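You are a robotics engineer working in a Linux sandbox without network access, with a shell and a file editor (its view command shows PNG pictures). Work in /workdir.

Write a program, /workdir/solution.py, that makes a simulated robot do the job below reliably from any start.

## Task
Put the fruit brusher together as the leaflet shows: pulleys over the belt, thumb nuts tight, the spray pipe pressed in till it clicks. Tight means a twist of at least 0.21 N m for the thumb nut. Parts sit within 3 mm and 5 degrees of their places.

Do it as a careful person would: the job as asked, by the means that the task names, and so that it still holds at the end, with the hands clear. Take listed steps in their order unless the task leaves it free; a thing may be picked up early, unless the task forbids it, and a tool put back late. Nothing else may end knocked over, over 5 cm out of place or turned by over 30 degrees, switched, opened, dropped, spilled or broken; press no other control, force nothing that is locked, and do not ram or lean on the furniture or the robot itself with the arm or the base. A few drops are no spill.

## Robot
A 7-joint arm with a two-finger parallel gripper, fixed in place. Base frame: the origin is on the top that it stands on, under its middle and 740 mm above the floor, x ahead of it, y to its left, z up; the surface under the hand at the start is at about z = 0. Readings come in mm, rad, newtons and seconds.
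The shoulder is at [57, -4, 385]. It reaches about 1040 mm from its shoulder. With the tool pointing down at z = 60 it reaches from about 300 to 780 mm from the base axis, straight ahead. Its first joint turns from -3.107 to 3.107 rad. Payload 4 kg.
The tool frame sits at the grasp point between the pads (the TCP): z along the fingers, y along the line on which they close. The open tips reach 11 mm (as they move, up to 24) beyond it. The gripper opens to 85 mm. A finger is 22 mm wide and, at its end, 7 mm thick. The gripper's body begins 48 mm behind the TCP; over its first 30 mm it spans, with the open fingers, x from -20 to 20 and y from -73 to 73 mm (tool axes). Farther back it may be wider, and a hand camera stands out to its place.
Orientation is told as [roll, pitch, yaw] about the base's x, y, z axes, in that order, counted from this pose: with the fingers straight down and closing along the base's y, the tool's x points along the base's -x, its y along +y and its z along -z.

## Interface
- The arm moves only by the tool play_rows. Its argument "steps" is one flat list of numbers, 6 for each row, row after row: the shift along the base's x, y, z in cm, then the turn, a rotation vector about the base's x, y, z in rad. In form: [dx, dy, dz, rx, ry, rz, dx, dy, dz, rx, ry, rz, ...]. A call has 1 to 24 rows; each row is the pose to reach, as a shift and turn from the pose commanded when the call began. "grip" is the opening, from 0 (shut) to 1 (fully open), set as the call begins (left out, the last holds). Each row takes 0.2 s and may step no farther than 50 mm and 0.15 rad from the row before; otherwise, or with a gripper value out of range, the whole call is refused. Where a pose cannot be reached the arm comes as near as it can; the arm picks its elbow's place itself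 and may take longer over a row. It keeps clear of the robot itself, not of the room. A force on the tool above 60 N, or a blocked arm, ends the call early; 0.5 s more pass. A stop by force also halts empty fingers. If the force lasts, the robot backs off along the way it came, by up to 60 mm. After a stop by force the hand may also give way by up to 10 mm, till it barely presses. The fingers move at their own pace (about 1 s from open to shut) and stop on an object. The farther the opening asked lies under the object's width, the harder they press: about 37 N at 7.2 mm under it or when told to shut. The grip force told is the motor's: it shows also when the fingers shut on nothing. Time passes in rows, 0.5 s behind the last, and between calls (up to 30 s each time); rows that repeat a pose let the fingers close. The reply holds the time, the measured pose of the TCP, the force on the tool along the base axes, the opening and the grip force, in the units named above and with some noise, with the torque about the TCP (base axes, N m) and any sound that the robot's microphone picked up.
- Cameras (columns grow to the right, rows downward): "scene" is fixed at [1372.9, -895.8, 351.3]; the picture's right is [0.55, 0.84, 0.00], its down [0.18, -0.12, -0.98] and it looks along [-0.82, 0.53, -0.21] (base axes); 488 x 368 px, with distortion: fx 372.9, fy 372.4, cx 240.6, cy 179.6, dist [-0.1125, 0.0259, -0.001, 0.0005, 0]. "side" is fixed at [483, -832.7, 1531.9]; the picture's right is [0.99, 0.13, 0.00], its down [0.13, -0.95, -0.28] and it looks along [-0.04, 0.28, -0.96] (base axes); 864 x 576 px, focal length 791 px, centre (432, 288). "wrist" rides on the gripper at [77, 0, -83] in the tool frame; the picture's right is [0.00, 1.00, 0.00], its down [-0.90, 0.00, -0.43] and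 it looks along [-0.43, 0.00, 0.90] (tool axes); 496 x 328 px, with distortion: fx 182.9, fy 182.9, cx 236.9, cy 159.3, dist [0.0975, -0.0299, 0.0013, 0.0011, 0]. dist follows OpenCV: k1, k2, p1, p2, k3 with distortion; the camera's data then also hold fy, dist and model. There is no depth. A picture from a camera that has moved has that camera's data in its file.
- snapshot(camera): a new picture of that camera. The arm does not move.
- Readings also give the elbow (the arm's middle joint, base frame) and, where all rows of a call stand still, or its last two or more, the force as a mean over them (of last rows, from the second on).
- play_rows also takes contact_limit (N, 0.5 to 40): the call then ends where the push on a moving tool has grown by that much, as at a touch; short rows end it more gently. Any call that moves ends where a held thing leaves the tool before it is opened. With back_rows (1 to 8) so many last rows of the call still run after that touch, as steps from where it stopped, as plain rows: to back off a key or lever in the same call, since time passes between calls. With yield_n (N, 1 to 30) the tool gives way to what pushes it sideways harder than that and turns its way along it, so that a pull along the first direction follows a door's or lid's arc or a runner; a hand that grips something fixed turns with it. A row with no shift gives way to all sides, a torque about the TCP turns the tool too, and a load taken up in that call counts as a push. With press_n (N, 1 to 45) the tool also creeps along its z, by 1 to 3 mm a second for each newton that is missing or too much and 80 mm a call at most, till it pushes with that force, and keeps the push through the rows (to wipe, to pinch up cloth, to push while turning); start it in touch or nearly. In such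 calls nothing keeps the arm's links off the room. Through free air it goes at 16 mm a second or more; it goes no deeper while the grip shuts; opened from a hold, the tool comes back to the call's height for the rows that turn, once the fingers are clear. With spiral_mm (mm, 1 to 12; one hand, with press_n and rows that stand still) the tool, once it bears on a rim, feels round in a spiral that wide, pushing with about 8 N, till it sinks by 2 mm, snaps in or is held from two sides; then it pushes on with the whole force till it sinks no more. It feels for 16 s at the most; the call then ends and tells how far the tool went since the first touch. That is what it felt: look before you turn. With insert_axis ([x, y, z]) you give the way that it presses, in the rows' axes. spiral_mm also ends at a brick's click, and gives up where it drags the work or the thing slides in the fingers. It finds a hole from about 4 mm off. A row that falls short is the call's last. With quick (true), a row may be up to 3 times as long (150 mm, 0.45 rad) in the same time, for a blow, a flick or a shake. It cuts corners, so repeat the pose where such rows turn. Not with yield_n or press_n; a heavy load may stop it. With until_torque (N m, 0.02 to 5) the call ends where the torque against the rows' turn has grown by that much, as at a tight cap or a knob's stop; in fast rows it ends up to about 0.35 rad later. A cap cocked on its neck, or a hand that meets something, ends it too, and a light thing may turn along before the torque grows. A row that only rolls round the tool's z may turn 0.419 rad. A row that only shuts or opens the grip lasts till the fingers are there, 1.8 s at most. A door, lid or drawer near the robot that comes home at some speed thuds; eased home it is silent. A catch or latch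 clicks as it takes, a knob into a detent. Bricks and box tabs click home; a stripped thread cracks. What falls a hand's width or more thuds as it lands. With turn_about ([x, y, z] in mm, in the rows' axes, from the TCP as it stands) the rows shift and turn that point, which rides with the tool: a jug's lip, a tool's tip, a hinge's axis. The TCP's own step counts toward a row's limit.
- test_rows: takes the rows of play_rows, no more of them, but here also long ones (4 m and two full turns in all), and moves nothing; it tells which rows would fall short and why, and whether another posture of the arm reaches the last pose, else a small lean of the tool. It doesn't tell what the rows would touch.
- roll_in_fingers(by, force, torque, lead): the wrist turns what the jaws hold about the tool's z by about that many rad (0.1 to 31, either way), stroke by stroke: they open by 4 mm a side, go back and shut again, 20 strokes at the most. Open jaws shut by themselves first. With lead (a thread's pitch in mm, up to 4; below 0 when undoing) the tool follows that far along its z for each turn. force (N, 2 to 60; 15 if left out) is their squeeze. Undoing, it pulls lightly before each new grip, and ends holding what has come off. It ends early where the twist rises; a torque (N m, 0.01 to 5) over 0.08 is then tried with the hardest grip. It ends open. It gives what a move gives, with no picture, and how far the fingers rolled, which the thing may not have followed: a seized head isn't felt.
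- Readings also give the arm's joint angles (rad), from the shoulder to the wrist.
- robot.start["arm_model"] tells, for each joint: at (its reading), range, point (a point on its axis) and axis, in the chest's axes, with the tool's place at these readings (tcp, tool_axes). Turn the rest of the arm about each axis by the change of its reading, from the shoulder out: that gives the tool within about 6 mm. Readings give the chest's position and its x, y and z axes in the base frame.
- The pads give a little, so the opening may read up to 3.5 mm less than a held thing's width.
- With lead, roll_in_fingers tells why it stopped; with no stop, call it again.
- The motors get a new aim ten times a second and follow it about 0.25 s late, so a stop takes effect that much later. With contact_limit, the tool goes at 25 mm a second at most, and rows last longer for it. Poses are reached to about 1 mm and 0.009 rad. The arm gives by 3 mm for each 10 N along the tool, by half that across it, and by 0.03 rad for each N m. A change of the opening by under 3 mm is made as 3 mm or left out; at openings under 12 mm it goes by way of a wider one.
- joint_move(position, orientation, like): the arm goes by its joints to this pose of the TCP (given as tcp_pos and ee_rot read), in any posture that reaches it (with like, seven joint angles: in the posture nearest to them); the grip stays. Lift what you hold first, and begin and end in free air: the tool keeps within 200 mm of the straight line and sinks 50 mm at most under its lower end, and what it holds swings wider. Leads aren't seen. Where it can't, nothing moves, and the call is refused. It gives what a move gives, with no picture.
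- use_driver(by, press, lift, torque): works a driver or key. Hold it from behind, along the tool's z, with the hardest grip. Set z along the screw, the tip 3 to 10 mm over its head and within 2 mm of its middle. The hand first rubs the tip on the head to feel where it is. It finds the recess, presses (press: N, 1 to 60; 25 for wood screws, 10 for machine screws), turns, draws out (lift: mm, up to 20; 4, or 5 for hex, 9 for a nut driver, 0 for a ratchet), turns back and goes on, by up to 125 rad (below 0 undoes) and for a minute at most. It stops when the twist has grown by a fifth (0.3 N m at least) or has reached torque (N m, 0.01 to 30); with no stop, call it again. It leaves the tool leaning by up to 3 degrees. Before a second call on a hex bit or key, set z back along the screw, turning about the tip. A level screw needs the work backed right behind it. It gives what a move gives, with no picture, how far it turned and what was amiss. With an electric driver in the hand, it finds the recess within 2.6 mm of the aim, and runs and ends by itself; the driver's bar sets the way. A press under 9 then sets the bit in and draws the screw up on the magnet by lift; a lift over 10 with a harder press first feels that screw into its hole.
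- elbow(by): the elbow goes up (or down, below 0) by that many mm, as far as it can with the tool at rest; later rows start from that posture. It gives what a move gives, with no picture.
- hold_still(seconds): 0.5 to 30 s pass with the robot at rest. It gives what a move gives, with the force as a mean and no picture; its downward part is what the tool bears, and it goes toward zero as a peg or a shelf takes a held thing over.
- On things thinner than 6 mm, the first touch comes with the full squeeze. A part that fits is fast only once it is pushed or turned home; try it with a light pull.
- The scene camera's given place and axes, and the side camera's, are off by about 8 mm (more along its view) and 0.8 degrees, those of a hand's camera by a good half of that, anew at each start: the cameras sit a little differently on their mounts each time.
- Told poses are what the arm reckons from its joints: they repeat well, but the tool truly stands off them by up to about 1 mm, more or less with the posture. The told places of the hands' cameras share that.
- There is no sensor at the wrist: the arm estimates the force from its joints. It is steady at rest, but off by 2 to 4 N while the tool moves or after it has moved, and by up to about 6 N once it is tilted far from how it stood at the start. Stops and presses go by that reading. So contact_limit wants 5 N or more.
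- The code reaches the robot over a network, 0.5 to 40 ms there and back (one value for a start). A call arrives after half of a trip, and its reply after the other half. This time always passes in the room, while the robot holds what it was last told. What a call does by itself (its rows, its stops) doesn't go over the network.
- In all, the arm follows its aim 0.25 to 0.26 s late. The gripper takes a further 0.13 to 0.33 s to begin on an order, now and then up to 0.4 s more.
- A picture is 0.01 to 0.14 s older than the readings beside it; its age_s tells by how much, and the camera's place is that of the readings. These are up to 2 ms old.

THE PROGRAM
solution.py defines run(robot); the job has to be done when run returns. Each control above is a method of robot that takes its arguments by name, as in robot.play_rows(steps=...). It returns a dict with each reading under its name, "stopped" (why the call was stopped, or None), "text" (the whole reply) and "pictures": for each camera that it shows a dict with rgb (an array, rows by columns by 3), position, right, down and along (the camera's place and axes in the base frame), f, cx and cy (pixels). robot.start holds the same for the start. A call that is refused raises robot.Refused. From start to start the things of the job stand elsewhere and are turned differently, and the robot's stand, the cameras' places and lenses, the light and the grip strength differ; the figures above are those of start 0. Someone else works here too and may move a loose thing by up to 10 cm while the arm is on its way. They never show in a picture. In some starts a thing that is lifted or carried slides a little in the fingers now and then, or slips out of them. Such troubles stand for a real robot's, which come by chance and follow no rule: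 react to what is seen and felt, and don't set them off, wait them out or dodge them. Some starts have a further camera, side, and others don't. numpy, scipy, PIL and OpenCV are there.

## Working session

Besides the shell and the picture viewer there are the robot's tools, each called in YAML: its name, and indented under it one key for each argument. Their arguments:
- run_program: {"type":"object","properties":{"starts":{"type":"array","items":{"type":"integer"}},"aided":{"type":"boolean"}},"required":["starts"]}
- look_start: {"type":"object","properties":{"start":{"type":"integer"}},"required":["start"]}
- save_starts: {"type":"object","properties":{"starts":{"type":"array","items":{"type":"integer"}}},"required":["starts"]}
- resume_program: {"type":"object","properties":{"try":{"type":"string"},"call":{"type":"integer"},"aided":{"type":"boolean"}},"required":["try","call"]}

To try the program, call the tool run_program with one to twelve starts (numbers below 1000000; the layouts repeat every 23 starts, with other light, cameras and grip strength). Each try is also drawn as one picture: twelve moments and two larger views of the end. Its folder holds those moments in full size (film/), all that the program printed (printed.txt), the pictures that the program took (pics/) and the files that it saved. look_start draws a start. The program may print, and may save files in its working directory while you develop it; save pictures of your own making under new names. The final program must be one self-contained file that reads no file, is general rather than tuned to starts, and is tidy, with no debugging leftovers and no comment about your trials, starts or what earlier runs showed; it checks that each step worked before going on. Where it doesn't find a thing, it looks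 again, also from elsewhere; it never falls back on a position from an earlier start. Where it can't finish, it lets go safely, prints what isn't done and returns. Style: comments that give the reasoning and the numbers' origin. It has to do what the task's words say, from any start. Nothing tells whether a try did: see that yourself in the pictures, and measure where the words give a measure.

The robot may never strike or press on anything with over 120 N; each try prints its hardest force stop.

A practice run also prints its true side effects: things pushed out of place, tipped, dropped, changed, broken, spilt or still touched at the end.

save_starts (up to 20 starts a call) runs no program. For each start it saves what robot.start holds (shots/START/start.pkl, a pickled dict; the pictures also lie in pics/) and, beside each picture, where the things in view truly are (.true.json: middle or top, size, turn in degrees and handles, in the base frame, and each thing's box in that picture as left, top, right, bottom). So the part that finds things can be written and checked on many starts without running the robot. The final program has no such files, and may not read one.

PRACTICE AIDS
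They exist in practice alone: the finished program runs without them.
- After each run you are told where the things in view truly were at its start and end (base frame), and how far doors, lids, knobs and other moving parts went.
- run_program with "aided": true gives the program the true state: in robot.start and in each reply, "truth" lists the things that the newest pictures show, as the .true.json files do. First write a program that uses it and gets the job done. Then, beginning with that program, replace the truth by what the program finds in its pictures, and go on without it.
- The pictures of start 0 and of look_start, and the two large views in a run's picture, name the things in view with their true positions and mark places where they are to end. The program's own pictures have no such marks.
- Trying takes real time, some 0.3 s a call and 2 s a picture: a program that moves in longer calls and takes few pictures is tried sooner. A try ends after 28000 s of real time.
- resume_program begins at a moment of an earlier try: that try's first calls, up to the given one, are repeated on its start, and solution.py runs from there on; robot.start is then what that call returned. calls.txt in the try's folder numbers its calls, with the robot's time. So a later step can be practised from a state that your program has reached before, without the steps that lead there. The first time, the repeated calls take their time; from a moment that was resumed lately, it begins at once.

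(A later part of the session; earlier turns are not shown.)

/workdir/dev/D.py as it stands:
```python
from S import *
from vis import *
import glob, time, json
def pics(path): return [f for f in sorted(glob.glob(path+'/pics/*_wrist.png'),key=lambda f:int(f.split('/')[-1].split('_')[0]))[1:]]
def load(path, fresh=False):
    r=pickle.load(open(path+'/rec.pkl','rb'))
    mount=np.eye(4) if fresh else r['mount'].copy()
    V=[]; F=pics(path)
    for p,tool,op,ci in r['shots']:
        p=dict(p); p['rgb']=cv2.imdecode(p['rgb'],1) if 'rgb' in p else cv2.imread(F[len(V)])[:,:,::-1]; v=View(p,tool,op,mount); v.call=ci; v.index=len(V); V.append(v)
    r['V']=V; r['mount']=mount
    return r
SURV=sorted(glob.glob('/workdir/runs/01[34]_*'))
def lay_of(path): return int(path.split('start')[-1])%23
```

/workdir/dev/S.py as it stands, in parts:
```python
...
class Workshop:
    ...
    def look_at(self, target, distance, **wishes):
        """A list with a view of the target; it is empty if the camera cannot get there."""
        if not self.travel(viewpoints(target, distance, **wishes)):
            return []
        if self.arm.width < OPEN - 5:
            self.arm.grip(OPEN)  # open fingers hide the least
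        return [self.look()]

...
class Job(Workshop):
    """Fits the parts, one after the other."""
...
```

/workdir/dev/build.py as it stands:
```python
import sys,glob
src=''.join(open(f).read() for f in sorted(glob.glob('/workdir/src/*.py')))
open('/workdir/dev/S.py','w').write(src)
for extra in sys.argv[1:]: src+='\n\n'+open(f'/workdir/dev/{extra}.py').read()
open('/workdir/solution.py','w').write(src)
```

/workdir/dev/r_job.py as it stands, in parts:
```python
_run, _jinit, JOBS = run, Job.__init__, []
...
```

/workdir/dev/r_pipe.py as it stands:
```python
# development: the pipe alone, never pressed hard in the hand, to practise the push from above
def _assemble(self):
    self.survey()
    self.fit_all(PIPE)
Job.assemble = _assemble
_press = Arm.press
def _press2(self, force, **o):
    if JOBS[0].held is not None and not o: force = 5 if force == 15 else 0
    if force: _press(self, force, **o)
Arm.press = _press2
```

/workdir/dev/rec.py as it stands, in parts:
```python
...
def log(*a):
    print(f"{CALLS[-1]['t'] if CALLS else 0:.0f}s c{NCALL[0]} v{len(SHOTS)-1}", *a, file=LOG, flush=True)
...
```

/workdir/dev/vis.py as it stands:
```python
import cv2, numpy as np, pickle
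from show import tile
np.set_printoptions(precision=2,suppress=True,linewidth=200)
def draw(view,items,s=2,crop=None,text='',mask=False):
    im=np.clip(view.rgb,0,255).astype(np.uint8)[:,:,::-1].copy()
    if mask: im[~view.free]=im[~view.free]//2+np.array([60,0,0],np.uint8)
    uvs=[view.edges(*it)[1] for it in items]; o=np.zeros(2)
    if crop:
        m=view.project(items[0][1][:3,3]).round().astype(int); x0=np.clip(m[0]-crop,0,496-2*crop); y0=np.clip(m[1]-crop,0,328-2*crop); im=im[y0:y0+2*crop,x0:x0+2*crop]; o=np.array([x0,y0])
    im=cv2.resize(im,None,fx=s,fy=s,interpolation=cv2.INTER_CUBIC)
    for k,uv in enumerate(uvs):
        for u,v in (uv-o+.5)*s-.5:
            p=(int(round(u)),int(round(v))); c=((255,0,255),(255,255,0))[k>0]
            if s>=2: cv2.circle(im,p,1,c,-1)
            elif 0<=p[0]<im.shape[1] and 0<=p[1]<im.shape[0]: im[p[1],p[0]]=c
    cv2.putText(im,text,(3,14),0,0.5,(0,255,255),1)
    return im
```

run_program:
  starts: [932,305,310,314,318,320]
  aided: true

```text
start 932: the program ran to its end; ended at 101 s after 62 calls; force stops 0; side effects: none; picture: runs/048_start932/film.png
truly, at the start (base frame, mm): bearing block middle [199.0, 425.0, 15.0], turned -153.0 degrees; bearing block middle [248.0, 295.0, 15.0], turned -175.0 degrees; bearing block middle [127.0, 433.0, 15.0], turned 0.0 degrees; bearing block middle [201.0, 286.0, 15.0], turned 143.0 degrees; bearing block middle [-31.0, 425.0, 15.0], turned 164.0 degrees; bearing block middle [152.0, 119.0, 15.0], turned 150.0 degrees; bearing block middle [417.0, 477.0, 15.0], turned 86.0 degrees; bearing block middle [-30.0, 240.0, 15.0], turned 18.0 degrees; brush roller middle [727.0, 284.0, 33.0], turned 178.0 degrees; brush roller middle [883.0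, 278.0, 33.0], turned 178.0 degrees; sponge roller middle [650.0, 287.0, 33.0], turned 178.0 degrees; sponge roller middle [805.0, 281.0, 33.0], turned 178.0 degrees; clamp bar middle [446.0, 545.0, 8.0], turned 165.0 degrees; clamp bar middle [206.0, 488.0, 8.0], turned -177.0 degrees; thumb nut middle [676.0, 472.0, 12.0], turned 124.0 degrees; thumb nut middle [592.0, 481.0, 12.0], turned -67.0 degrees
truly, at the end (base frame, mm): bearing block middle [199.0, 425.0, 15.0], turned -153.0 degrees; bearing block middle [248.0, 295.0, 15.0], turned -175.0 degrees; bearing block middle [127.0, 433.0, 15.0], turned 0.0 degrees; bearing block middle [201.0, 286.0, 15.0], turned 143.0 degrees; bearing block middle [-31.0, 425.0, 15.0], turned 164.0 degrees; bearing block middle [152.0, 119.0, 15.0], turned 150.0 degrees; bearing block middle [417.0, 477.0, 15.0], turned 86.0 degrees; bearing block middle [-30.0, 240.0, 15.0], turned 18.0 degrees; brush roller middle [727.0, 284.0, 33.0], turned 178.0 degrees; brush roller middle [883.0, 278.0, 33.0], turned 178.0 degrees; sponge roller middle [650.0, 287.0, 33.0], turned 178.0 degrees; sponge roller middle [805.0, 281.0, 33.0], turned 178.0 degrees; clamp bar middle [446.0, 545.0, 8.0], turned 165.0 degrees; clamp bar middle [206.0, 488.0, 8.0], turned -177.0 degrees; thumb nut middle [676.0, 472.0, 12.0], turned 124.0 degrees; thumb nut middle [592.0, 481.0, 12.0], turned -67.0 degrees
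Not fitted: brush roller (2 of 2), sponge roller (2 of 2), clamp bar (2 of 2), thumb nut (2 of 2), bearing block (8 of 8)

start 305: the program ran to its end; ended at 103 s after 61 calls; force stops 0; side effects: none; picture: runs/048_start305/film.png
truly, at the start (base frame, mm): bearing block middle [893.0, 312.0, 15.0], turned 138.0 degrees; bearing block middle [708.0, 58.0, 15.0], turned -76.0 degrees; bearing block middle [777.0, 36.0, 15.0], turned -110.0 degrees; bearing block middle [751.0, -9.0, 15.0], turned -159.0 degrees; bearing block middle [638.0, -38.0, 15.0], turned -43.0 degrees; bearing block middle [423.0, 205.0, 15.0], turned -80.0 degrees; bearing block middle [618.0, 131.0, 15.0], turned -114.0 degrees; bearing block middle [607.0, 185.0, 15.0], turned 132.0 degrees; brush roller middle [197.0, -158.0, 33.0], turned 40.0 degrees; brush roller middle [77.0, -258.0, 33.0], turned 40.0 degrees; sponge roller middle [257.0, -107.0, 33.0], turned 40.0 degrees; sponge roller middle [137.0, -208.0, 33.0], turned 40.0 degrees; clamp bar middle [498.0, -174.0, 8.0], turned 44.0 degrees; clamp bar middle [892.0, 140.0, 8.0], turned -127.0 degrees; thumb nut middle [615.0, -167.0, 12.0], turned -1.0 degrees; thumb nut middle [361.0, -229.0, 12.0], turned -60.0 degrees
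truly, at the end (base frame, mm): bearing block middle [893.0, 312.0, 15.0], turned 138.0 degrees; bearing block middle [708.0, 58.0, 15.0], turned -76.0 degrees; bearing block middle [777.0, 36.0, 15.0], turned -110.0 degrees; bearing block middle [751.0, -9.0, 15.0], turned -159.0 degrees; bearing block middle [638.0, -38.0, 15.0], turned -43.0 degrees; bearing block middle [423.0, 205.0, 15.0], turned -80.0 degrees; bearing block middle [618.0, 131.0, 15.0], turned -114.0 degrees; bearing block middle [607.0, 185.0, 15.0], turned 132.0 degrees; brush roller middle [197.0, -158.0, 33.0], turned 40.0 degrees; brush roller middle [77.0, -258.0, 33.0], turned 40.0 degrees; sponge roller middle [257.0, -107.0, 33.0], turned 40.0 degrees; sponge roller middle [137.0, -208.0, 33.0], turned 40.0 degrees; clamp bar middle [498.0, -174.0, 8.0], turned 44.0 degrees; clamp bar middle [892.0, 140.0, 8.0], turned -127.0 degrees; thumb nut middle [615.0, -167.0, 12.0], turned -1.0 degrees; thumb nut middle [361.0, -229.0, 12.0], turned -60.0 degrees
Not fitted: brush roller (2 of 2), sponge roller (2 of 2), clamp bar (2 of 2), thumb nut (2 of 2), bearing block (8 of 8)

start 310: the program ran to its end; ended at 100 s after 62 calls; force stops 0; side effects: none; picture: runs/048_start310/film.png
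truly, at the start (base frame, mm): bearing block middle [763.0, -142.0, 15.0], turned 60.0 degrees; bearing block middle [600.0, -145.0, 15.0], turned 112.0 degrees; bearing block middle [794.0, -279.0, 15.0], turned -99.0 degrees; bearing block middle [734.0, -365.0, 15.0], turned -5.0 degrees; bearing block middle [701.0, -217.0, 15.0], turned 135.0 degrees; bearing block middle [584.0, -81.0, 15.0], turned 155.0 degrees; bearing block middle [716.0, -81.0, 15.0], turned -135.0 degrees; bearing block middle [481.0, -88.0, 15.0], turned -154.0 degrees; brush roller middle [173.0, -238.0, 33.0], turned 5.0 degrees; brush roller middle [17.0, -251.0, 33.0], turned 5.0 degrees; sponge roller middle [250.0, -231.0, 33.0], turned 5.0 degrees; sponge roller middle [95.0, -244.0, 33.0], turned 5.0 degrees; clamp bar middle [450.0, -392.0, 8.0], turned 15.0 degrees; clamp bar middle [687.0, -464.0, 8.0], turned 7.0 degrees; thumb nut middle [483.0, -476.0, 12.0], turned -6.0 degrees; thumb nut middle [84.0, -405.0, 12.0], turned 149.0 degrees
truly, at the end (base frame, mm): bearing block middle [763.0, -142.0, 15.0], turned 60.0 degrees; bearing block middle [600.0, -145.0, 15.0], turned 112.0 degrees; bearing block middle [794.0, -279.0, 15.0], turned -99.0 degrees; bearing block middle [734.0, -365.0, 15.0], turned -5.0 degrees; bearing block middle [701.0, -217.0, 15.0], turned 135.0 degrees; bearing block middle [584.0, -81.0, 15.0], turned 155.0 degrees; bearing block middle [716.0, -81.0, 15.0], turned -135.0 degrees; bearing block middle [481.0, -88.0, 15.0], turned -154.0 degrees; brush roller middle [173.0, -238.0, 33.0], turned 5.0 degrees; brush roller middle [17.0, -251.0, 33.0], turned 5.0 degrees; sponge roller middle [250.0, -231.0, 33.0], turned 5.0 degrees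; sponge roller middle [95.0, -244.0, 33.0], turned 5.0 degrees; clamp bar middle [450.0, -392.0, 8.0], turned 15.0 degrees; clamp bar middle [687.0, -464.0, 8.0], turned 7.0 degrees; thumb nut middle [483.0, -476.0, 12.0], turned -6.0 degrees; thumb nut middle [84.0, -405.0, 12.0], turned 149.0 degrees
Not fitted: brush roller (2 of 2), sponge roller (2 of 2), clamp bar (2 of 2), thumb nut (2 of 2), bearing block (8 of 8)

start 314: the program ran to its end; ended at 102 s after 61 calls; force stops 0; side effects: none; picture: runs/048_start314/film.png
truly, at the start (base frame, mm): bearing block middle [638.0, 450.0, 15.0], turned -173.0 degrees; bearing block middle [913.0, 469.0, 15.0], turned -59.0 degrees; bearing block middle [594.0, 364.0, 15.0], turned 21.0 degrees; bearing block middle [751.0, 191.0, 15.0], turned 11.0 degrees; bearing block middle [840.0, 96.0, 15.0], turned 115.0 degrees; bearing block middle [734.0, 278.0, 15.0], turned -2.0 degrees; bearing block middle [675.0, 287.0, 15.0], turned -162.0 degrees; bearing block middle [938.0, 377.0, 15.0], turned -127.0 degrees; brush roller middle [340.0, -85.0, 33.0], turned 61.0 degrees; brush roller middle [263.0, -221.0, 33.0], turned 61.0 degrees; sponge roller middle [378.0, -17.0, 33.0], turned 61.0 degrees; sponge roller middle [301.0, -153.0, 33.0], turned 61.0 degrees; clamp bar middle [663.0, 13.0, 8.0], turned 60.0 degrees; clamp bar middle [845.0, 185.0, 8.0], turned 52.0 degrees; thumb nut middle [568.0, -148.0, 12.0], turned -32.0 degrees; thumb nut middle [534.0, -207.0, 12.0], turned 103.0 degrees
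truly, at the end (base frame, mm): bearing block middle [638.0, 450.0, 15.0], turned -173.0 degrees; bearing block middle [913.0, 469.0, 15.0], turned -59.0 degrees; bearing block middle [594.0, 364.0, 15.0], turned 21.0 degrees; bearing block middle [751.0, 191.0, 15.0], turned 11.0 degrees; bearing block middle [840.0, 96.0, 15.0], turned 115.0 degrees; bearing block middle [734.0, 278.0, 15.0], turned -2.0 degrees; bearing block middle [675.0, 287.0, 15.0], turned -162.0 degrees; bearing block middle [938.0, 377.0, 15.0], turned -127.0 degrees; brush roller middle [340.0, -85.0, 33.0], turned 61.0 degrees; brush roller middle [263.0, -221.0, 33.0], turned 61.0 degrees; sponge roller middle [378.0, -17.0, 33.0], turned 61.0 degrees; sponge roller middle [301.0, -153.0, 33.0], turned 61.0 degrees; clamp bar middle [663.0, 13.0, 8.0], turned 60.0 degrees; clamp bar middle [845.0, 185.0, 8.0], turned 52.0 degrees; thumb nut middle [568.0, -148.0, 12.0], turned -32.0 degrees; thumb nut middle [534.0, -207.0, 12.0], turned 103.0 degrees
Not fitted: brush roller (2 of 2), sponge roller (2 of 2), clamp bar (2 of 2), thumb nut (2 of 2), bearing block (8 of 8)

start 318: the program ran to its end; ended at 95 s after 58 calls; force stops 0; side effects: none; picture: runs/048_start318/film.png
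truly, at the start (base frame, mm): bearing block middle [694.0, 141.0, 15.0], turned -52.0 degrees; bearing block middle [693.0, 265.0, 15.0], turned -34.0 degrees; bearing block middle [891.0, 101.0, 15.0], turned 144.0 degrees; bearing block middle [757.0, 171.0, 15.0], turned 117.0 degrees; bearing block middle [761.0, -24.0, 15.0], turned -25.0 degrees; bearing block middle [614.0, 262.0, 15.0], turned -178.0 degrees; bearing block middle [697.0, 199.0, 15.0], turned -113.0 degrees; bearing block middle [509.0, 240.0, 15.0], turned 87.0 degrees; brush roller middle [235.0, -146.0, 33.0], turned 36.0 degrees; brush roller middle [108.0, -237.0, 33.0], turned 36.0 degrees; sponge roller middle [298.0, -100.0, 33.0], turned 36.0 degrees; sponge roller middle [171.0, -191.0, 33.0], turned 36.0 degrees; clamp bar middle [563.0, -140.0, 8.0], turned -155.0 degrees; clamp bar middle [751.0, 79.0, 8.0], turned 53.0 degrees; thumb nut middle [275.0, -321.0, 12.0], turned -68.0 degrees; thumb nut middle [490.0, -274.0, 12.0], turned -139.0 degrees
truly, at the end (base frame, mm): bearing block middle [694.0, 141.0, 15.0], turned -52.0 degrees; bearing block middle [693.0, 265.0, 15.0], turned -34.0 degrees; bearing block middle [891.0, 101.0, 15.0], turned 144.0 degrees; bearing block middle [757.0, 171.0, 15.0], turned 117.0 degrees; bearing block middle [761.0, -24.0, 15.0], turned -25.0 degrees; bearing block middle [614.0, 262.0, 15.0], turned -178.0 degrees; bearing block middle [697.0, 199.0, 15.0], turned -113.0 degrees; bearing block middle [509.0, 240.0, 15.0], turned 87.0 degrees; brush roller middle [235.0, -146.0, 33.0], turned 36.0 degrees; brush roller middle [108.0, -237.0, 33.0], turned 36.0 degrees; sponge roller middle [298.0, -100.0, 33.0], turned 36.0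 degrees; sponge roller middle [171.0, -191.0, 33.0], turned 36.0 degrees; clamp bar middle [563.0, -140.0, 8.0], turned -155.0 degrees; clamp bar middle [751.0, 79.0, 8.0], turned 53.0 degrees; thumb nut middle [275.0, -321.0, 12.0], turned -68.0 degrees; thumb nut middle [490.0, -274.0, 12.0], turned -139.0 degrees
Not fitted: brush roller (2 of 2), sponge roller (2 of 2), clamp bar (2 of 2), thumb nut (2 of 2), bearing block (8 of 8)

start 320: the program ran to its end; ended at 96 s after 60 calls; force stops 0; side effects: none; picture: runs/048_start320/film.png
truly, at the start (base frame, mm): bearing block middle [521.0, 283.0, 15.0], turned 22.0 degrees; bearing block middle [784.0, 410.0, 15.0], turned -112.0 degrees; bearing block middle [902.0, 328.0, 15.0], turned -35.0 degrees; bearing block middle [717.0, 44.0, 15.0], turned 89.0 degrees; bearing block middle [700.0, 197.0, 15.0], turned -80.0 degrees; bearing block middle [816.0, 485.0, 15.0], turned 4.0 degrees; bearing block middle [668.0, 250.0, 15.0], turned 144.0 degrees; bearing block middle [559.0, 314.0, 15.0], turned 45.0 degrees; brush roller middle [305.0, -112.0, 33.0], turned 47.0 degrees; brush roller middle [199.0, -226.0, 33.0], turned 47.0 degrees; sponge roller middle [358.0, -55.0, 33.0], turned 47.0 degrees; sponge roller middle [252.0, -169.0, 33.0], turned 47.0 degrees; clamp bar middle [681.0, -56.0, 8.0], turned 47.0 degrees; clamp bar middle [876.0, 104.0, 8.0], turned -144.0 degrees; thumb nut middle [675.0, -144.0, 12.0], turned -21.0 degrees; thumb nut middle [601.0, -190.0, 12.0], turned -125.0 degrees
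truly, at the end (base frame, mm): bearing block middle [521.0, 283.0, 15.0], turned 22.0 degrees; bearing block middle [784.0, 410.0, 15.0], turned -112.0 degrees; bearing block middle [902.0, 328.0, 15.0], turned -35.0 degrees; bearing block middle [717.0, 44.0, 15.0], turned 89.0 degrees; bearing block middle [700.0, 197.0, 15.0], turned -80.0 degrees; bearing block middle [816.0, 485.0, 15.0], turned 4.0 degrees; bearing block middle [668.0, 250.0, 15.0], turned 144.0 degrees; bearing block middle [559.0, 314.0, 15.0], turned 45.0 degrees; brush roller middle [305.0, -112.0, 33.0], turned 47.0 degrees; brush roller middle [199.0, -226.0, 33.0], turned 47.0 degrees; sponge roller middle [358.0, -55.0, 33.0], turned 47.0 degrees; sponge roller middle [252.0, -169.0, 33.0], turned 47.0 degrees; clamp bar middle [681.0, -56.0, 8.0], turned 47.0 degrees; clamp bar middle [876.0, 104.0, 8.0], turned -144.0 degrees; thumb nut middle [675.0, -144.0, 12.0], turned -21.0 degrees; thumb nut middle [601.0, -190.0, 12.0], turned -125.0 degrees
Not fitted: brush roller (2 of 2), sponge roller (2 of 2), clamp bar (2 of 2), thumb nut (2 of 2), bearing block (8 of 8)
```

```bash
cd /workdir; for d in runs/048_*; do echo $d; tail -n +2 $d/log.txt | grep -v "reloc\|frame\|held" | cut -c1-160; done
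```

```text
runs/048_start305
56s c36 v16 survey [490.9  17.1  -0.3] [ 4.3  0.2 -9.5] (1407.4998779296875, 719.9999389648438) ['b', 'b', 's', 's'] 17
56s c36 v16 PLAN spray pipe at [720.9 342.2 100. ] up 1 r724 lean 25>25 w12/29  to [-134.     0.   153.5] q3 -0.5
82s c48 v18   insert 0 [ 0.3 -0.3  1.7] [0.8, 0.2, 6.5] 
84s c50 v18 press 15 [ 0.3 -0.1  1.8] [0.8, 0.3, 0.4]
84s c50 v18 press 21 [420.9 -93.4 170.6] [0.8, 0.3, 0.4]
84s c50 v18 press 27 [420.9 -93.4 170.6] [0.8, 0.3, 0.4]
95s c56 v18     heard: snap
97s c57 v18 press 25 [397.  -78.3 184.6] [-0.5, -1.6, 2.2]
99s c59 v19   inspect 0.78 [-0.4 -0.1  1.4  0.3 -0.1  0.1]
101s c61 v19 END Not fitted: brush roller (2 of 2), sponge roller (2 of 2), clamp bar (2 of 2), thumb nut (2 of 2), bearing block (8 of 8)
runs/048_start310
58s c38 v17 survey [ 460.4 -234.2   -0.3] [ 1.8  5.4 -4. ] (1409.0130615234375, 715.7871704101562) ['b', 'b', 's', 's'] 17
58s c38 v17 PLAN spray pipe at [ 891.5 -169.8   99.9] up 1 r838 lean 33>33 w12/34  to [-134.     0.   153.5] q3 0.3
80s c49 v19   insert 0 [ 0.5 -0.   1.7] [0.7, 0.2, 4.8] 
82s c51 v19 press 15 [0.6 0.2 1.9] [1.2, 0.5, -1.3]
82s c51 v19 press 21 [ 318.3 -261.3  169.1] [1.2, 0.5, -1.3]
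82s c51 v19 press 27 [ 318.3 -261.3  169.1] [1.2, 0.5, -1.3]
92s c57 v19     heard: snap
94s c58 v19 press 25 [ 326.5 -234.6  184.7] [-0.2, -0.7, 1.2]
96s c60 v20   inspect 0.73 [ 0.  -0.4  2.4  0.5  0.4 -0.1]
98s c62 v20 END Not fitted: brush roller (2 of 2), sponge roller (2 of 2), clamp bar (2 of 2), thumb nut (2 of 2), bearing block (8 of 8)
runs/048_start314
52s c36 v16 survey [562.5 159.4  -0.5] [-0.3 -2.  -4. ] (1409.1893310546875, 716.1531372070312) ['b', 'b', 's', 's'] 17
52s c36 v16 PLAN spray pipe at [813.8 486.8 100.2] up 1 r882 lean 33>33 w12/34  to [-134.     0.   153.5] q3 -0.0
82s c48 v18   insert 0 [ 0.1 -0.1  1.8] [0.3, -0.5, 7.1] 
85s c50 v18 press 15 [-0.2 -0.   2. ] [-0.7, -0.3, 0.7]
85s c50 v18 press 21 [492.8  49.8 168.7] [-0.7, -0.3, 0.7]
85s c50 v18 press 27 [492.8  49.8 168.7] [-0.7, -0.3, 0.7]
95s c56 v18     heard: snap
97s c57 v18     heard: pop
98s c57 v18 press 25 [469.3  66.9 184.6] [1.3, 0.5, -0.5]
98s c58 v18     heard: snap
99s c59 v19   inspect 0.85 [ 0.2 -0.2  2.2  0.1  0.5  0. ]
101s c61 v19 END Not fitted: brush roller (2 of 2), sponge roller (2 of 2), clamp bar (2 of 2), thumb nut (2 of 2), bearing block (8 of 8)
runs/048_start318
45s c34 v15 PLAN spray pipe at [775.4 312.8 100.5] up 1 r780 lean 33>33 w12/34  to [-134.     0.   153.5] q3 -0.4
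74s c45 v17   insert 0 [ 0.6 -0.2  2.7] [1.0, -0.1, 2.6] 
76s c47 v17 press 15 [ 0.6 -0.3  2.7] [0.7, -0.1, 2.5]
76s c47 v17 press 21 [ 410.6 -102.6  170. ] [0.7, -0.1, 2.5]
76s c47 v17 press 27 [ 410.6 -102.6  170. ] [0.7, -0.1, 2.5]
87s c53 v17     heard: snap
89s c54 v17 press 25 [396.2 -76.5 184.4] [-0.1, -0.3, 1.0]
90s c56 v18   inspect 0.89 [ 0.1 -0.1  2.  -0.1  0.2 -0. ]
92s c58 v18 END Not fitted: brush roller (2 of 2), sponge roller (2 of 2), clamp bar (2 of 2), thumb nut (2 of 2), bearing block (8 of 8)
runs/048_start320
48s c36 v16 PLAN spray pipe at [787.8 267.3 100.6] up 1 r775 lean 33>33 w12/34  to [-134.     0.   153.5] q3 -0.5
76s c47 v18   insert 0 [0.5 0.7 2.3] [-0.5, 0.6, 12.7] 
78s c49 v18 press 15 [0.1 0.9 2.6] [0.4, 0.7, 2.7]
78s c49 v18 press 21 [480.7 -30.3 169.3] [0.4, 0.7, 2.7]
78s c49 v18 press 27 [480.7 -30.3 169.3] [0.4, 0.7, 2.7]
88s c55 v18     heard: snap
91s c56 v18 press 25 [468.7  -5.6 184.9] [-1.0, 0.0, 2.6]
92s c58 v19   inspect 0.82 [ 0.2 -0.6  2.5  0.5  0.3  0. ]
94s c60 v19 END Not fitted: brush roller (2 of 2), sponge roller (2 of 2), clamp bar (2 of 2), thumb nut (2 of 2), bearing block (8 of 8)
runs/048_start932
61s c38 v17 survey [440.5 334.8  -0.4] [-1.9 -1.9 -4.6] (1239.99853515625, 717.4992065429688) ['b', 'b', 's', 's'] 17
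61s c38 v17 PLAN spray pipe at [ 60.6 343.9 100.4] up 1 r372 lean 25>25 w12/29  to [-134.     0.   153.5] q3 -0.6
80s c49 v19   insert 0 [ 0.5 -0.8 -0.1] [-1.8, -5.1, 4.7] 
82s c51 v19 press 15 [ 0.2 -1.1  0.1] [0.0, -3.6, 2.3]
82s c51 v19 press 21 [568.8 361.6 168.8] [0.0, -3.6, 2.3]
82s c51 v19 press 27 [568.8 361.6 168.8] [0.0, -3.6, 2.3]
93s c57 v19     heard: snap
94s c58 v19     heard: pop
95s c58 v19 press 25 [578.2 336.5 185. ] [0.8, -1.0, 1.3]
95s c59 v19     heard: snap
96s c60 v20   inspect 0.82 [-0.1  0.1  2.2  0.  -0.4 -0.1]
98s c62 v20 END Not fitted: brush roller (2 of 2), sponge roller (2 of 2), clamp bar (2 of 2), thumb nut (2 of 2), bearing block (8 of 8)
```

```bash
cd /workdir; for d in runs/047_* runs/046_*; do echo $d; awk '/PLAN spray pipe/{p=1} p' $d/log.txt | grep "heard\|press\|inspect\|insert" | cut -c1-100 | tail -7 | tr '\n' '|'; echo; done; ls runs/048_start314 runs/048_start314/film; cat runs/048_start314/printed.txt; tail -12 runs/048_start314/calls.txt | cut -c1-250
```

```text
runs/047_start920
958s c355 v81   insert 0 [-0.4 -0.5  1.8] [0.2, 1.0, 6.8] |960s c357 v81     heard: snap|960s c357 v81 press 15 [-0.4 -0.2  0.9] [-1.9, 3.8, 0.0]|963s c360 v82   inspect 0.92 [-0.   0.8  2.1  0.5  0.9 -0.4]|
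runs/047_start923
889s c278 v65   insert 0 [-0.1 -0.7  2. ] [-0.4, 1.1, 6.5] |889s c279 v65     heard: snap|891s c280 v65 press 15 [-0.8 -0.1  0.8] [-1.2, 1.4, 0.9]|894s c283 v66   inspect 0.91 [-0.7  0.8  1.1  0.7  0.8 -0.4]|
runs/047_start926
911s c309 v71   insert 0 [ 0.3 -0.   1.1] [-2.0, -1.1, 7.6] |914s c311 v71 press 15 [0.5 0.2 1.3] [-2.9, -0.4, 2.1]|914s c312 v71     heard: snap|916s c313 v71 press 21 [419.4 -93.4 168.9] [-2.9, -0.6, 2.1]|918s c316 v72   inspect 0.94 [-0.   0.7  0.5  0.7  0.3 -0.5]|
runs/047_start929
918s c329 v79   insert 0 [0.2 0.6 2.3] [0.1, 1.4, 9.5] |920s c331 v79 press 15 [0.1 0.4 2.4] [0.5, 1.5, 3.4]|923s c333 v79 press 21 [530.7 313.3 170.9] [0.8, 1.4, 2.7]|923s c334 v79     heard: snap|925s c335 v79 press 27 [530.  312.3 169.7] [-1.3, 0.9, 0.0]|928s c338 v80   inspect 0.82 [ 0.3 -0.2  0.4 -0.1  0.3 -0.1]|
runs/047_start932
1084s c440 v100 press 27 [574.1 363.5 169.6] [0.3, -3.4, 1.6]|1086s c442 v100 press 33 [574.2 363.6 169.2] [-2.2, -1.0, 6.1]|1147s c481 v112   insert 0 [0.7 0.5 2.7] [0.5, -0.5, 6.9] |1149s c483 v112 press 15 [1.3 0.5 2.5] [0.4, -1.4, 2.9]|1149s c484 v112     heard: snap|1151s c485 v112 press 21 [568.7 362.3 170.4] [-2.7, -3.4, 2.5]|1154s c488 v113   inspect 0.89 [-0.4  0.4  0.7  1.   0.4 -0.3]|
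runs/047_start933
875s c305 v72   insert 0 [ 0.4 -0.1  2. ] [-0.3, -0.2, 8.2] |877s c307 v72 press 15 [ 0.8 -0.7  1.7] [-0.3, 0.5, 3.9]|879s c309 v72 press 21 [ 320.  -363.3  169.2] [0.8, 0.9, 1.0]|879s c310 v72     heard: snap|881s c311 v72 press 27 [ 319.5 -362.1  167.9] [-1.0, 3.3, 0.6]|884s c314 v73   inspect 0.81 [-0.6 -0.4  2.6 -0.  -0.1 -0. ]|
runs/047_start935
1002s c367 v82   insert 0 [-0.  -0.1  2. ] [1.0, 1.6, 7.5] |1004s c369 v82 press 15 [ 0.4 -0.1  1.9] [2.0, 1.8, 0.3]|1006s c371 v82     heard: snap|1006s c371 v82 press 21 [492.4  51.  168.2] [-0.7, 0.0, -0.2]|1009s c374 v83   inspect 0.96 [-0.2  0.8  1.6  0.5  0.6 -0.6]|
runs/047_start938
904s c298 v68   insert 0 [-0.2  0.   1.5] [-1.9, -1.4, 6.2] |904s c299 v68     heard: snap|906s c300 v68 press 15 [-0.7  0.8  0.5] [-2.4, 0.4, 0.9]|909s c303 v69   inspect 0.90 [-0.2  0.8  0.4  0.3  0.3 -0.3]|
runs/047_start939
853s c290 v68   insert 0 [ 0.6 -0.   1.7] [-2.0, 1.3, 8.7] |853s c291 v68     heard: snap|855s c292 v68 press 15 [0.4 1.2 0.8] [-2.6, 3.2, 1.9]|858s c295 v69   inspect 0.84 [-0.1 -0.2  2.7 -0.   0.1 -0.1]|
runs/047_start940
922s c325 v78   insert 0 [ 0.4 -0.3  2. ] [-1.6, -2.8, 8.1] |925s c327 v78 press 15 [ 0.  -0.3  1.6] [-1.3, -2.7, 0.7]|925s c328 v78     heard: snap|926s c329 v78     heard: pop|927s c329 v78 press 21 [412.3 -30.  169.9] [-1.8, -2.7, 2.3]|927s c330 v78     heard: snap|930s c332 v79   inspect 0.84 [ 0.4 -0.6  0.2  0.1  0.5 -0.1]|
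runs/047_start941
1010s c363 v82   insert 0 [ 0.6 -0.1  3.5] [-1.7, 2.5, 11.0] |1012s c365 v82 press 15 [ 0.6 -0.   3.7] [-1.0, 2.9, 0.6]|1012s c366 v82     heard: snap|1014s c367 v82 press 21 [482.  -31.2 168.2] [-2.2, 2.1, 0.4]|1017s c370 v83   inspect 0.85 [ 0.1 -0.2  2.2 -0.4  0.4 -0.1]|
runs/047_start942

runs/046_start474

runs/048_start314:
calls.txt
film
film.png
log.txt
pics
printed.txt
rec.pkl
solution.py

runs/048_start314/film:
00_0s.png
01_6s.png
02_20s.png
03_29s.png
04_40s.png
05_45s.png
06_59s.png
07_66s.png
08_82s.png
09_88s.png
10_101s.png
11_102s.png
Not fitted: brush roller (2 of 2), sponge roller (2 of 2), clamp bar (2 of 2), thumb nut (2 of 2), bearing block (8 of 8)
50 84.7 s play_rows
51 85.6 s play_rows
52 87.3 s play_rows
53 88.5 s play_rows
54 92.0 s play_rows
55 95.2 s play_rows
56 96.6 s play_rows
57 97.6 s play_rows
58 99.2 s play_rows
59 99.2 s snapshot
60 101.1 s play_rows
61 102.0 s joint_move
```

```bash
cd /workdir/dev; cat >> r_pipe.py <<'EOF'
def _truth(tag):
    r = JOBS[0].robot.snapshot(camera='wrist')
    log('TRUTH', tag, [t for t in r.get('truth', []) if 'pipe' in str(t)], [l for l in r['text'].splitlines() if 'heard' in l])
_pts = Job.press_till_snap
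def _pts2(self, *f):
    _truth('before'); _pts(self, *f); _truth('after')
Job.press_till_snap = _pts2
_conf = Job.confirm
def _conf2(self, thing, seat):
    _truth('confirm'); ok = _conf(self, thing, seat)
    self.look_at(thing.middle, 260); _truth('far'); log(self.frame @ seat)
    return ok
Job.confirm = _conf2
EOF
python build.py rec r_job r_pipe
```

```text
(no output)
```

run_program:
  starts: [932,314]
  aided: true

```text
start 932: the program ran to its end; ended at 105 s after 73 calls; force stops 0; side effects: none; picture: runs/049_start932/film.png
truly, at the start (base frame, mm): bearing block middle [199.0, 425.0, 15.0], turned -153.0 degrees; bearing block middle [248.0, 295.0, 15.0], turned -175.0 degrees; bearing block middle [127.0, 433.0, 15.0], turned 0.0 degrees; bearing block middle [201.0, 286.0, 15.0], turned 143.0 degrees; bearing block middle [-31.0, 425.0, 15.0], turned 164.0 degrees; bearing block middle [152.0, 119.0, 15.0], turned 150.0 degrees; bearing block middle [417.0, 477.0, 15.0], turned 86.0 degrees; bearing block middle [-30.0, 240.0, 15.0], turned 18.0 degrees; brush roller middle [727.0, 284.0, 33.0], turned 178.0 degrees; brush roller middle [883.0, 278.0, 33.0], turned 178.0 degrees; sponge roller middle [650.0, 287.0, 33.0], turned 178.0 degrees; sponge roller middle [805.0, 281.0, 33.0], turned 178.0 degrees; clamp bar middle [446.0, 545.0, 8.0], turned 165.0 degrees; clamp bar middle [206.0, 488.0, 8.0], turned -177.0 degrees; thumb nut middle [676.0, 472.0, 12.0], turned 124.0 degrees; thumb nut middle [592.0, 481.0, 12.0], turned -67.0 degrees
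truly, at the end (base frame, mm): bearing block middle [199.0, 425.0, 15.0], turned -153.0 degrees; bearing block middle [248.0, 295.0, 15.0], turned -175.0 degrees; bearing block middle [127.0, 433.0, 15.0], turned 0.0 degrees; bearing block middle [201.0, 286.0, 15.0], turned 143.0 degrees; bearing block middle [-31.0, 425.0, 15.0], turned 164.0 degrees; bearing block middle [152.0, 119.0, 15.0], turned 150.0 degrees; bearing block middle [417.0, 477.0, 15.0], turned 86.0 degrees; bearing block middle [-30.0, 240.0, 15.0], turned 18.0 degrees; brush roller middle [727.0, 284.0, 33.0], turned 178.0 degrees; brush roller middle [883.0, 278.0, 33.0], turned 178.0 degrees; sponge roller middle [650.0, 287.0, 33.0], turned 178.0 degrees; sponge roller middle [805.0, 281.0, 33.0], turned 178.0 degrees; clamp bar middle [446.0, 545.0, 8.0], turned 165.0 degrees; clamp bar middle [206.0, 488.0, 8.0], turned -177.0 degrees; thumb nut middle [676.0, 472.0, 12.0], turned 124.0 degrees; thumb nut middle [592.0, 481.0, 12.0], turned -67.0 degrees
Not fitted: brush roller (2 of 2), sponge roller (2 of 2), clamp bar (2 of 2), thumb nut (2 of 2), bearing block (8 of 8)

start 314: the program ran to its end; ended at 104 s after 70 calls; force stops 0; side effects: none; picture: runs/049_start314/film.png
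truly, at the start (base frame, mm): bearing block middle [638.0, 450.0, 15.0], turned -173.0 degrees; bearing block middle [913.0, 469.0, 15.0], turned -59.0 degrees; bearing block middle [594.0, 364.0, 15.0], turned 21.0 degrees; bearing block middle [751.0, 191.0, 15.0], turned 11.0 degrees; bearing block middle [840.0, 96.0, 15.0], turned 115.0 degrees; bearing block middle [734.0, 278.0, 15.0], turned -2.0 degrees; bearing block middle [675.0, 287.0, 15.0], turned -162.0 degrees; bearing block middle [938.0, 377.0, 15.0], turned -127.0 degrees; brush roller middle [340.0, -85.0, 33.0], turned 61.0 degrees; brush roller middle [263.0, -221.0, 33.0], turned 61.0 degrees; sponge roller middle [378.0, -17.0, 33.0], turned 61.0 degrees; sponge roller middle [301.0, -153.0, 33.0], turned 61.0 degrees; clamp bar middle [663.0, 13.0, 8.0], turned 60.0 degrees; clamp bar middle [845.0, 185.0, 8.0], turned 52.0 degrees; thumb nut middle [568.0, -148.0, 12.0], turned -32.0 degrees; thumb nut middle [534.0, -207.0, 12.0], turned 103.0 degrees
truly, at the end (base frame, mm): bearing block middle [638.0, 450.0, 15.0], turned -173.0 degrees; bearing block middle [913.0, 469.0, 15.0], turned -59.0 degrees; bearing block middle [594.0, 364.0, 15.0], turned 21.0 degrees; bearing block middle [751.0, 191.0, 15.0], turned 11.0 degrees; bearing block middle [840.0, 96.0, 15.0], turned 115.0 degrees; bearing block middle [734.0, 278.0, 15.0], turned -2.0 degrees; bearing block middle [675.0, 287.0, 15.0], turned -162.0 degrees; bearing block middle [938.0, 377.0, 15.0], turned -127.0 degrees; brush roller middle [340.0, -85.0, 33.0], turned 61.0 degrees; brush roller middle [263.0, -221.0, 33.0], turned 61.0 degrees; sponge roller middle [378.0, -17.0, 33.0], turned 61.0 degrees; sponge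 roller middle [301.0, -153.0, 33.0], turned 61.0 degrees; clamp bar middle [663.0, 13.0, 8.0], turned 60.0 degrees; clamp bar middle [845.0, 185.0, 8.0], turned 52.0 degrees; thumb nut middle [568.0, -148.0, 12.0], turned -32.0 degrees; thumb nut middle [534.0, -207.0, 12.0], turned 103.0 degrees
Not fitted: brush roller (2 of 2), sponge roller (2 of 2), clamp bar (2 of 2), thumb nut (2 of 2), bearing block (8 of 8)
```

```bash
cd /workdir; for d in runs/049_*; do echo $d; tail -n +2 $d/log.txt | grep -v "reloc\|frame\|held" | cut -c1-420; done
```

```text
runs/049_start314
52s c36 v16 survey [562.4 159.2  -0.4] [-0.5 -2.  -4.1] (1409.328857421875, 715.8115844726562) ['b', 'b', 's', 's'] 17
52s c36 v16 PLAN spray pipe at [811.2 487.6 100.1] up 1 r880 lean 33>33 w12/34  to [-134.     0.   153.5] q3 -0.0
81s c48 v18   insert 0 [-0.1 -0.5  1.3] [-1.7, -2.2, 7.0] 
83s c50 v18 press 15 [-0.4 -0.3  1.5] [-1.1, -1.1, 1.1]
83s c50 v18 TRUTH before [] []
83s c50 v18 press 21 [492.6  49.9 168.5] [-1.1, -1.1, 1.1]
83s c50 v18 press 27 [492.6  49.9 168.5] [-1.1, -1.1, 1.1]
83s c50 v18 TRUTH after [] []
94s c55 v18 TRUTH before [] []
94s c56 v18     heard: snap
95s c57 v18     heard: pop
96s c57 v18 press 25 [468.8  65.9 184.9] [0.1, 0.6, -1.3]
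96s c57 v18 TRUTH after [] []
96s c58 v18     heard: snap
98s c58 v18 TRUTH confirm [] []
98s c59 v19   inspect 0.86 [ 0.1 -0.2  2.  -0.1  0.3 -0. ]
102s c62 v20 TRUTH far [] []
102s c62 v20 [[  0.7  -0.7  -0.  467.4]
 [  0.7   0.7   0.   64.7]
 [  0.   -0.    1.  153. ]
 [  0.    0.    0.    1. ]]
103s c64 v20 END Not fitted: brush roller (2 of 2), sponge roller (2 of 2), clamp bar (2 of 2), thumb nut (2 of 2), bearing block (8 of 8)
runs/049_start932
62s c40 v18 survey [440.5 334.8  -0.4] [-1.9 -1.9 -4.7] (1239.9989013671875, 717.4990844726562) ['b', 'b', 's', 's'] 17
62s c40 v18 PLAN spray pipe at [ 60.6 344.1 100.5] up 1 r372 lean 25>25 w12/29  to [-134.     0.   153.5] q3 -0.5
81s c51 v20   insert 0 [0.8 0.2 1.4] [-0.1, -0.5, 6.2] 
83s c53 v20 press 15 [0.8 0.1 1.5] [0.7, -1.0, 3.5]
83s c53 v20 TRUTH before [] []
83s c53 v20 press 21 [569.2 362.7 170.4] [0.7, -1.0, 3.5]
83s c53 v20 press 27 [569.2 362.7 170.4] [0.7, -1.0, 3.5]
83s c53 v20 TRUTH after [] []
94s c58 v20 TRUTH before [] []
94s c59 v20     heard: snap
95s c60 v20     heard: pop
96s c60 v20 press 25 [579.4 335.8 184.9] [2.2, 0.9, 0.8]
96s c60 v20 TRUTH after [] []
96s c61 v20     heard: snap
98s c61 v20 TRUTH confirm [] []
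98s c62 v21   inspect 0.85 [ 0.3 -0.1  1.9  0.  -0.2 -0.1]
102s c65 v22 TRUTH far [] []
102s c65 v22 [[ -1.    0.   -0.  574.3]
 [ -0.   -1.    0.  335.1]
 [ -0.    0.    1.  153.2]
 [  0.    0.    0.    1. ]]
103s c67 v22 END Not fitted: brush roller (2 of 2), sponge roller (2 of 2), clamp bar (2 of 2), thumb nut (2 of 2), bearing block (8 of 8)
```

```bash
cd /workdir/dev; python - <<'EOF'
from D import load
import numpy as np
np.set_printoptions(precision=1,suppress=True,linewidth=200)
for run in ('049_start314','049_start932','048_start310'):
    r=load('/workdir/runs/'+run)
    for c in r['calls'][-9:]: print(c['c'],round(c['t'],1),c['n'],c['o'],c['tool'][:3,3],c['goal'][:3,3],c['f'],(c['why'] or '')[:200])
EOF
grep -rn "pop" /workdir/runs/0[0-3]*/printed.txt /workdir/runs/0[0-3]*/log.txt 2>/dev/null | head -20
```

```text
53 87.2 1 {'grip': 0.0} [521.9  58.6 214.6] [521.6  58.2 214.5] [-0.3, 0.5, -0.4] 
54 90.8 15 {} [467.2  65.2 217.4] [467.4  64.7 217.2] [1.6, -0.5, -1.5] 
55 94.0 15 {'contact_limit': 8} [467.9  64.9 185.9] [467.4  64.7 177.2] [1.0, -0.1, 0.2] stopped in row 14: the force on the tool changed by as much as was asked; the commanded pose now lies on the row's line, as far along as the tool got
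56 95.4 4 {'press_n': 25, 'insert_axis': [0, 0, -1]} [469.7  66.2 184.8] [467.9  64.9 185.9] [-3.8, -1.0, 24.1] 
57 96.2 3 {'contact_limit': 0.5} [468.8  65.9 184.9] [467.9  64.9 183.9] [0.1, 0.6, -1.3] stopped in row 1: the force on the tool changed by as much as was asked; the commanded pose now lies on the row's line, as far along as the tool got
58 97.8 5 {} [465.9  63.6 217.7] [467.4  64.7 217.2] [0.3, 0.4, -2.2] 
60 99.6 6 {} [410.3  56.5 315.3] [410.1  55.6 315.8] [0.5, 0.0, -0.6] 
61 101.6 1 {'grip': 1.0} [410.4  56.5 315.1] [410.1  55.6 315.8] [0.2, -0.2, -0.4] 
63 103.2 5 {} [517.7 145.8 388.8] [517.6 145.  390. ] [-0.4, -0.4, -1.9] 
56 87.3 1 {'grip': 0.0} [551.  377.  220.4] [551.1 377.1 220.3] [0.5, -0.1, 0.0] 
57 90.4 13 {} [574.5 335.2 217.4] [574.2 335.2 217.5] [0.7, 0.0, 0.8] 
58 93.9 15 {'contact_limit': 8} [576.  336.1 186.4] [574.2 335.2 177.5] [2.9, 0.3, 2.4] stopped in row 15: the force on the tool changed by as much as was asked; the commanded pose now lies on the row's line, as far along as the tool got
59 95.2 4 {'press_n': 25, 'insert_axis': [0, 0, -1]} [579.2 336.  185.1] [576.  336.1 186.4] [-0.8, -6.2, 22.5] 
60 96.1 3 {'contact_limit': 0.5} [579.4 335.8 184.9] [576.  336.1 184.4] [2.2, 0.9, 0.8] stopped in row 2: the force on the tool changed by as much as was asked; the commanded pose now lies on the row's line, as far along as the tool got
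61 97.7 5 {} [573.8 335.8 217.1] [574.2 335.2 217.5] [0.1, -0.8, 0.6] 
63 99.4 6 {} [525.  303.6 315.8] [525.6 303.4 316. ] [1.9, -0.2, 1.6] 
64 101.5 1 {'grip': 1.0} [525.1 303.7 315.5] [525.6 303.4 316. ] [1.7, -0.2, 1.9] 
66 102.9 4 {} [419.6 316.9 390.7] [420.4 317.1 390. ] [3.5, -0.7, -0.1] 
52 82.9 1 {'grip': 0.23647058823529413} [ 318.2 -261.3  168.9] [ 318.3 -261.3  169.1] [1.1, 0.1, -2.6] 
53 84.6 6 {} [ 291.1 -275.8  214.9] [ 292.  -275.6  215.2] [1.0, 1.2, -1.9] 
54 85.9 1 {'grip': 0.0} [ 291.2 -275.8  214.8] [ 292.  -275.6  215.2] [0.9, 1.3, -1.9] 
55 89.1 13 {} [ 325.5 -234.1  217.1] [ 326.  -234.1  217.1] [0.8, 1.1, -0.4] 
56 92.3 15 {'contact_limit': 8} [ 325.7 -234.2  186. ] [ 326.  -234.1  177.1] [0.6, 0.1, 2.5] stopped in row 13: the force on the tool changed by as much as was asked; the commanded pose now lies on the row's line, as far along as the tool got
57 93.6 4 {'press_n': 25, 'insert_axis': [0, 0, -1]} [ 327.2 -235.4  184.6] [ 325.7 -234.2  186. ] [-1.2, 1.6, 23.8] 
58 94.4 3 {'contact_limit': 0.5} [ 326.5 -234.6  184.7] [ 325.7 -234.2  184. ] [-0.2, -0.7, 1.2] stopped in row 2: the force on the tool changed by as much as was asked; the commanded pose now lies on the row's line, as far along as the tool got
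59 96.0 5 {} [ 324.4 -233.3  216.6] [ 326.  -234.1  217.1] [0.4, -0.5, 0.4] 
61 97.8 6 {} [ 474.7 -242.3  389.8] [ 474.3 -242.3  390. ] [1.0, 0.4, -1.3] 
/workdir/runs/021_start236/printed.txt:16:pull 10 [379.4 -63.6 172.8] [0.5, -2.1, -1.7] 11.5 ['heard: pop'] 
/workdir/runs/018_start230/log.txt:152:959s c355 v82     heard: pop
```

```bash
cd /workdir/dev; python build.py rec r_job; (timeout 550 python mock.py 0 12 > /tmp/m0.txt 2>&1 &  timeout 550 python mock.py 12 24 > /tmp/m1.txt 2>&1; wait); tail -n 14 /tmp/m0.txt /tmp/m1.txt | cut -c1-200
```

```text
==> /tmp/m0.txt <==
L 12: be318/0>0 be349/0>0 be436/0>0 be437/0>0 be446/0>0 be595/0>0 BE160/39>39k be335/0>0 BE263/26>26k be343/0>0 br728/10>0 sp660/0>35 sp796/20>30 br863/33>33 cl509/0>0 cl668/0>0 th717/0>0 TH771/13>13 
L 14: be579/0>0 be600/26>26 be641/0>0 be646/0>0 be731/13>13 be736/13>13 BE642/0>0 be653/0>0 SLIDE [ 0. 60.] 60 BE941/50>50 be644/0>0 SLIDE [-52. -30.] -60 sp279/0>0 sp353/0>35 br270/10>35 br308/0>35 c
L 0: be508/0>0 be577/0>0 be619/0>0 be668/0>0 be714/0>0 be780/13>13 BE817/26>26k be657/0>0 SLIDE [30.  0.] 20 BE891/39>39 be658/0>0 SLIDE [-28.  10.] -20 sp308/0>0 sp382/0>35 br296/0>35 br339/0>35 cl65
L 1: be608/0>0 be671/0>0 be685/0>0 be717/13>13 be727/13>13 be736/13>13 be769/13>13 BE613/13>13 be623/0>0 sp305/0>0 sp342/0>35 br314/0>35 br315/0>35 cl608/0>0 CL807/26>26 cl660/0>0 th502/0>0 th701/0>0 
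L 2: be367/0>0 be548/0>0 be561/0>0 be607/0>0 be609/0>0 be628/0>0 BE771/13>13 be652/0>0 SLIDE [30. 90.] 0 BE892/39>39 be654/0>0 SLIDE [-30. -90.] 0 br327/0>0 br328/0>35 sp318/0>35 sp352/0>35 cl584/0>0 
L 9: be223/13>13 be328/0>0 be334/0>0 be339/0>0 be374/0>0 be445/0>0 be561/13>13 BE261/13>13 be336/0>0 sp621/0>0 br696/10>35 sp770/20>30 br845/30>30 cl504/0>0 cl678/0>0 th381/0>0 th695/0>0 sp420/25>25 T
L 15: be646/0>0 be678/0>0 be713/13>13 be725/13>13 be730/13>13 BE782/13>13 be659/0>0 BE937/50>50k be665/0>0 SLIDE [  0. -90.] -40 BE956/58>58k be707/13>13 SLIDE [-58.  69.] 40 sp295/0>0 sp327/0>35 br30
L 18: be406/0>0 be508/0>0 be557/0>0 be621/0>0 be713/13>13 be747/13>13 be767/13>13 BE942/50>50 be655/0>0 br280/0>0 br281/0>35 sp269/10>35 sp311/0>30 cl570/0>0 cl675/0>0 th460/0>0 th585/0>0 sp783/25>25 
L 20: be580/0>0 be594/0>0 be628/0>0 be634/0>0 be639/0>0 be686/0>0 be715/13>13 BE885/39>39k be643/0>0 br214/15>15 br290/0>35 sp211/15>33 sp243/10>35 cl560/0>0 cl768/13>13 th402/0>0 th469/0>0 sp772/25>2
L 21: be542/0>0 be590/0>0 be658/0>0 be658/13>13 be670/0>0 BE827/39>39 be660/0>0 BE885/39>39 be652/0>0 SLIDE [-30.   0.] 0 BE895/39>39k be652/0>0 SLIDE [30.  0.] 0 sp269/15>15 sp311/0>35 br278/0>35 br2
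L 10: be421/0>0 be561/0>0 be649/0>0 be666/0>0 be666/0>0 be728/13>13 be805/26>26 BE884/39>39k be660/0>0 sp263/10>0 sp343/0>35 br251/20>35 br295/0>35 cl624/0>0 cl737/13>13 th448/0>0 th487/0>0 sp894/33>3
L 11: be430/0>0 be529/0>0 be660/0>0 be676/0>0 be716/13>13 be762/13>13 BE558/0>0 be590/0>0 BE781/13>13 be653/0>0 br263/10>0 br272/10>35 sp255/20>35 sp307/0>30 cl552/0>0 cl776/13>13 th404/0>0 th636/0>0 

==> /tmp/m1.txt <==
L 13: be453/0>0 be565/0>0 be634/0>0 be704/13>13 be709/13>13 be716/13>13 be747/13>13 BE849/26>26 be655/0>0 sp301/0>0 sp385/0>35 br282/0>35 br336/0>35 cl598/0>0 CL791/26>26 cl669/0>0 th485/0>0 th537/0>0
L 16: be453/0>0 be548/0>0 be557/0>0 be564/0>0 be634/0>0 be640/0>0 be648/0>0 BE790/26>26 be654/13>13 br214/15>15 sp214/15>33 sp241/20>35 br239/15>33 cl434/0>0 cl662/0>0 th368/0>0 th424/0>0 sp736/33>33 
L 17: be523/0>0 be579/0>0 be606/0>0 be641/0>0 be643/0>0 be663/0>0 BE360/0>0 be517/0>0 BE733/13>13 be657/0>0 br230/15>15 br278/0>35 sp240/20>35 sp243/20>35 cl587/0>0 cl778/13>13 th410/0>0 th574/0>0 sp7
L 19: be509/0>0 be612/0>0 be649/0>0 be668/0>0 be686/0>0 be699/13>13 be716/13>13 BE830/39>39 be659/0>0 sp268/10>0 br238/20>35 sp236/15>33 br253/10>35 cl522/0>0 cl696/0>0 th385/0>0 th509/0>0 sp781/33>33
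L 3: be515/0>0 be547/0>0 be592/0>0 be605/0>0 be623/0>0 be628/0>0 be702/13>13 be711/13>13 sp239/15>15 sp288/0>35 br339/0>35 br252/10>35 cl621/0>0 cl705/0>0 th314/0>0 th494/0>0 sp812/33>33 The fruit bru
L 4: be481/0>0 be633/0>0 be640/0>0 be660/0>0 be662/0>0 be710/13>13 be751/13>13 BE797/26>26 be652/0>0 br260/10>0 br275/10>35 sp256/20>35 sp286/0>35 cl692/0>0 CL430/0>0 cl654/0>0 th411/0>0 th492/0>0 sp7
L 5: be402/0>0 be575/0>0 be596/0>0 be617/0>0 be633/0>0 be640/0>0 be770/13>13 BE752/13>13 be656/0>0 sp265/10>0 br235/20>35 sp233/15>33 br250/10>35 cl549/0>0 cl714/0>0 th436/0>0 th445/0>0 sp717/33>33 Th
L 6: be418/0>0 be573/0>0 be578/0>0 be580/0>0 be651/0>0 be692/0>0 be717/13>13 BE875/50>50k be657/0>0 br223/15>15 br269/10>35 sp234/20>35 sp236/20>35 cl452/13>13 CL835/39>39 cl660/0>0 th379/0>0 th581/0>
L 7: be458/0>0 be584/0>0 be641/26>26 be699/0>0 be710/0>0 be712/13>13 be763/13>13 BE802/26>26 be654/0>0 sp306/0>0 sp388/0>35 br289/0>35 br341/0>35 CL509/13>13 cl654/0>0 CL800/26>26 cl685/13>13 th442/0>
L 8: be452/0>0 be568/0>0 be604/0>0 be618/0>0 be632/0>0 be651/0>0 be772/26>26 BE904/39>39 be644/0>0 br273/10>0 br336/0>35 sp270/10>35 sp296/0>35 cl536/0>0 cl688/0>0 th436/0>0 th645/0>0 sp767/33>33 The 
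L 22: be313/0>0 be399/0>0 be450/0>0 be504/0>0 be533/0>0 be590/0>0 be599/0>0 be623/13>13 br291/0>0 sp232/20>35 br232/15>33 sp250/10>35 cl502/0>0 CL823/26>26k cl643/0>0 th460/0>0 th582/0>0 sp690/25>25 T
L 9: be223/13>13 be328/0>0 be335/0>0 be339/0>0 be375/0>0 be446/0>0 be562/13>13 BE261/13>13 be337/0>0 sp622/0>0 br697/10>35 sp771/20>30 br845/30>30 cl505/0>0 cl679/0>0 th381/0>0 th695/0>0 sp421/25>25 T
```

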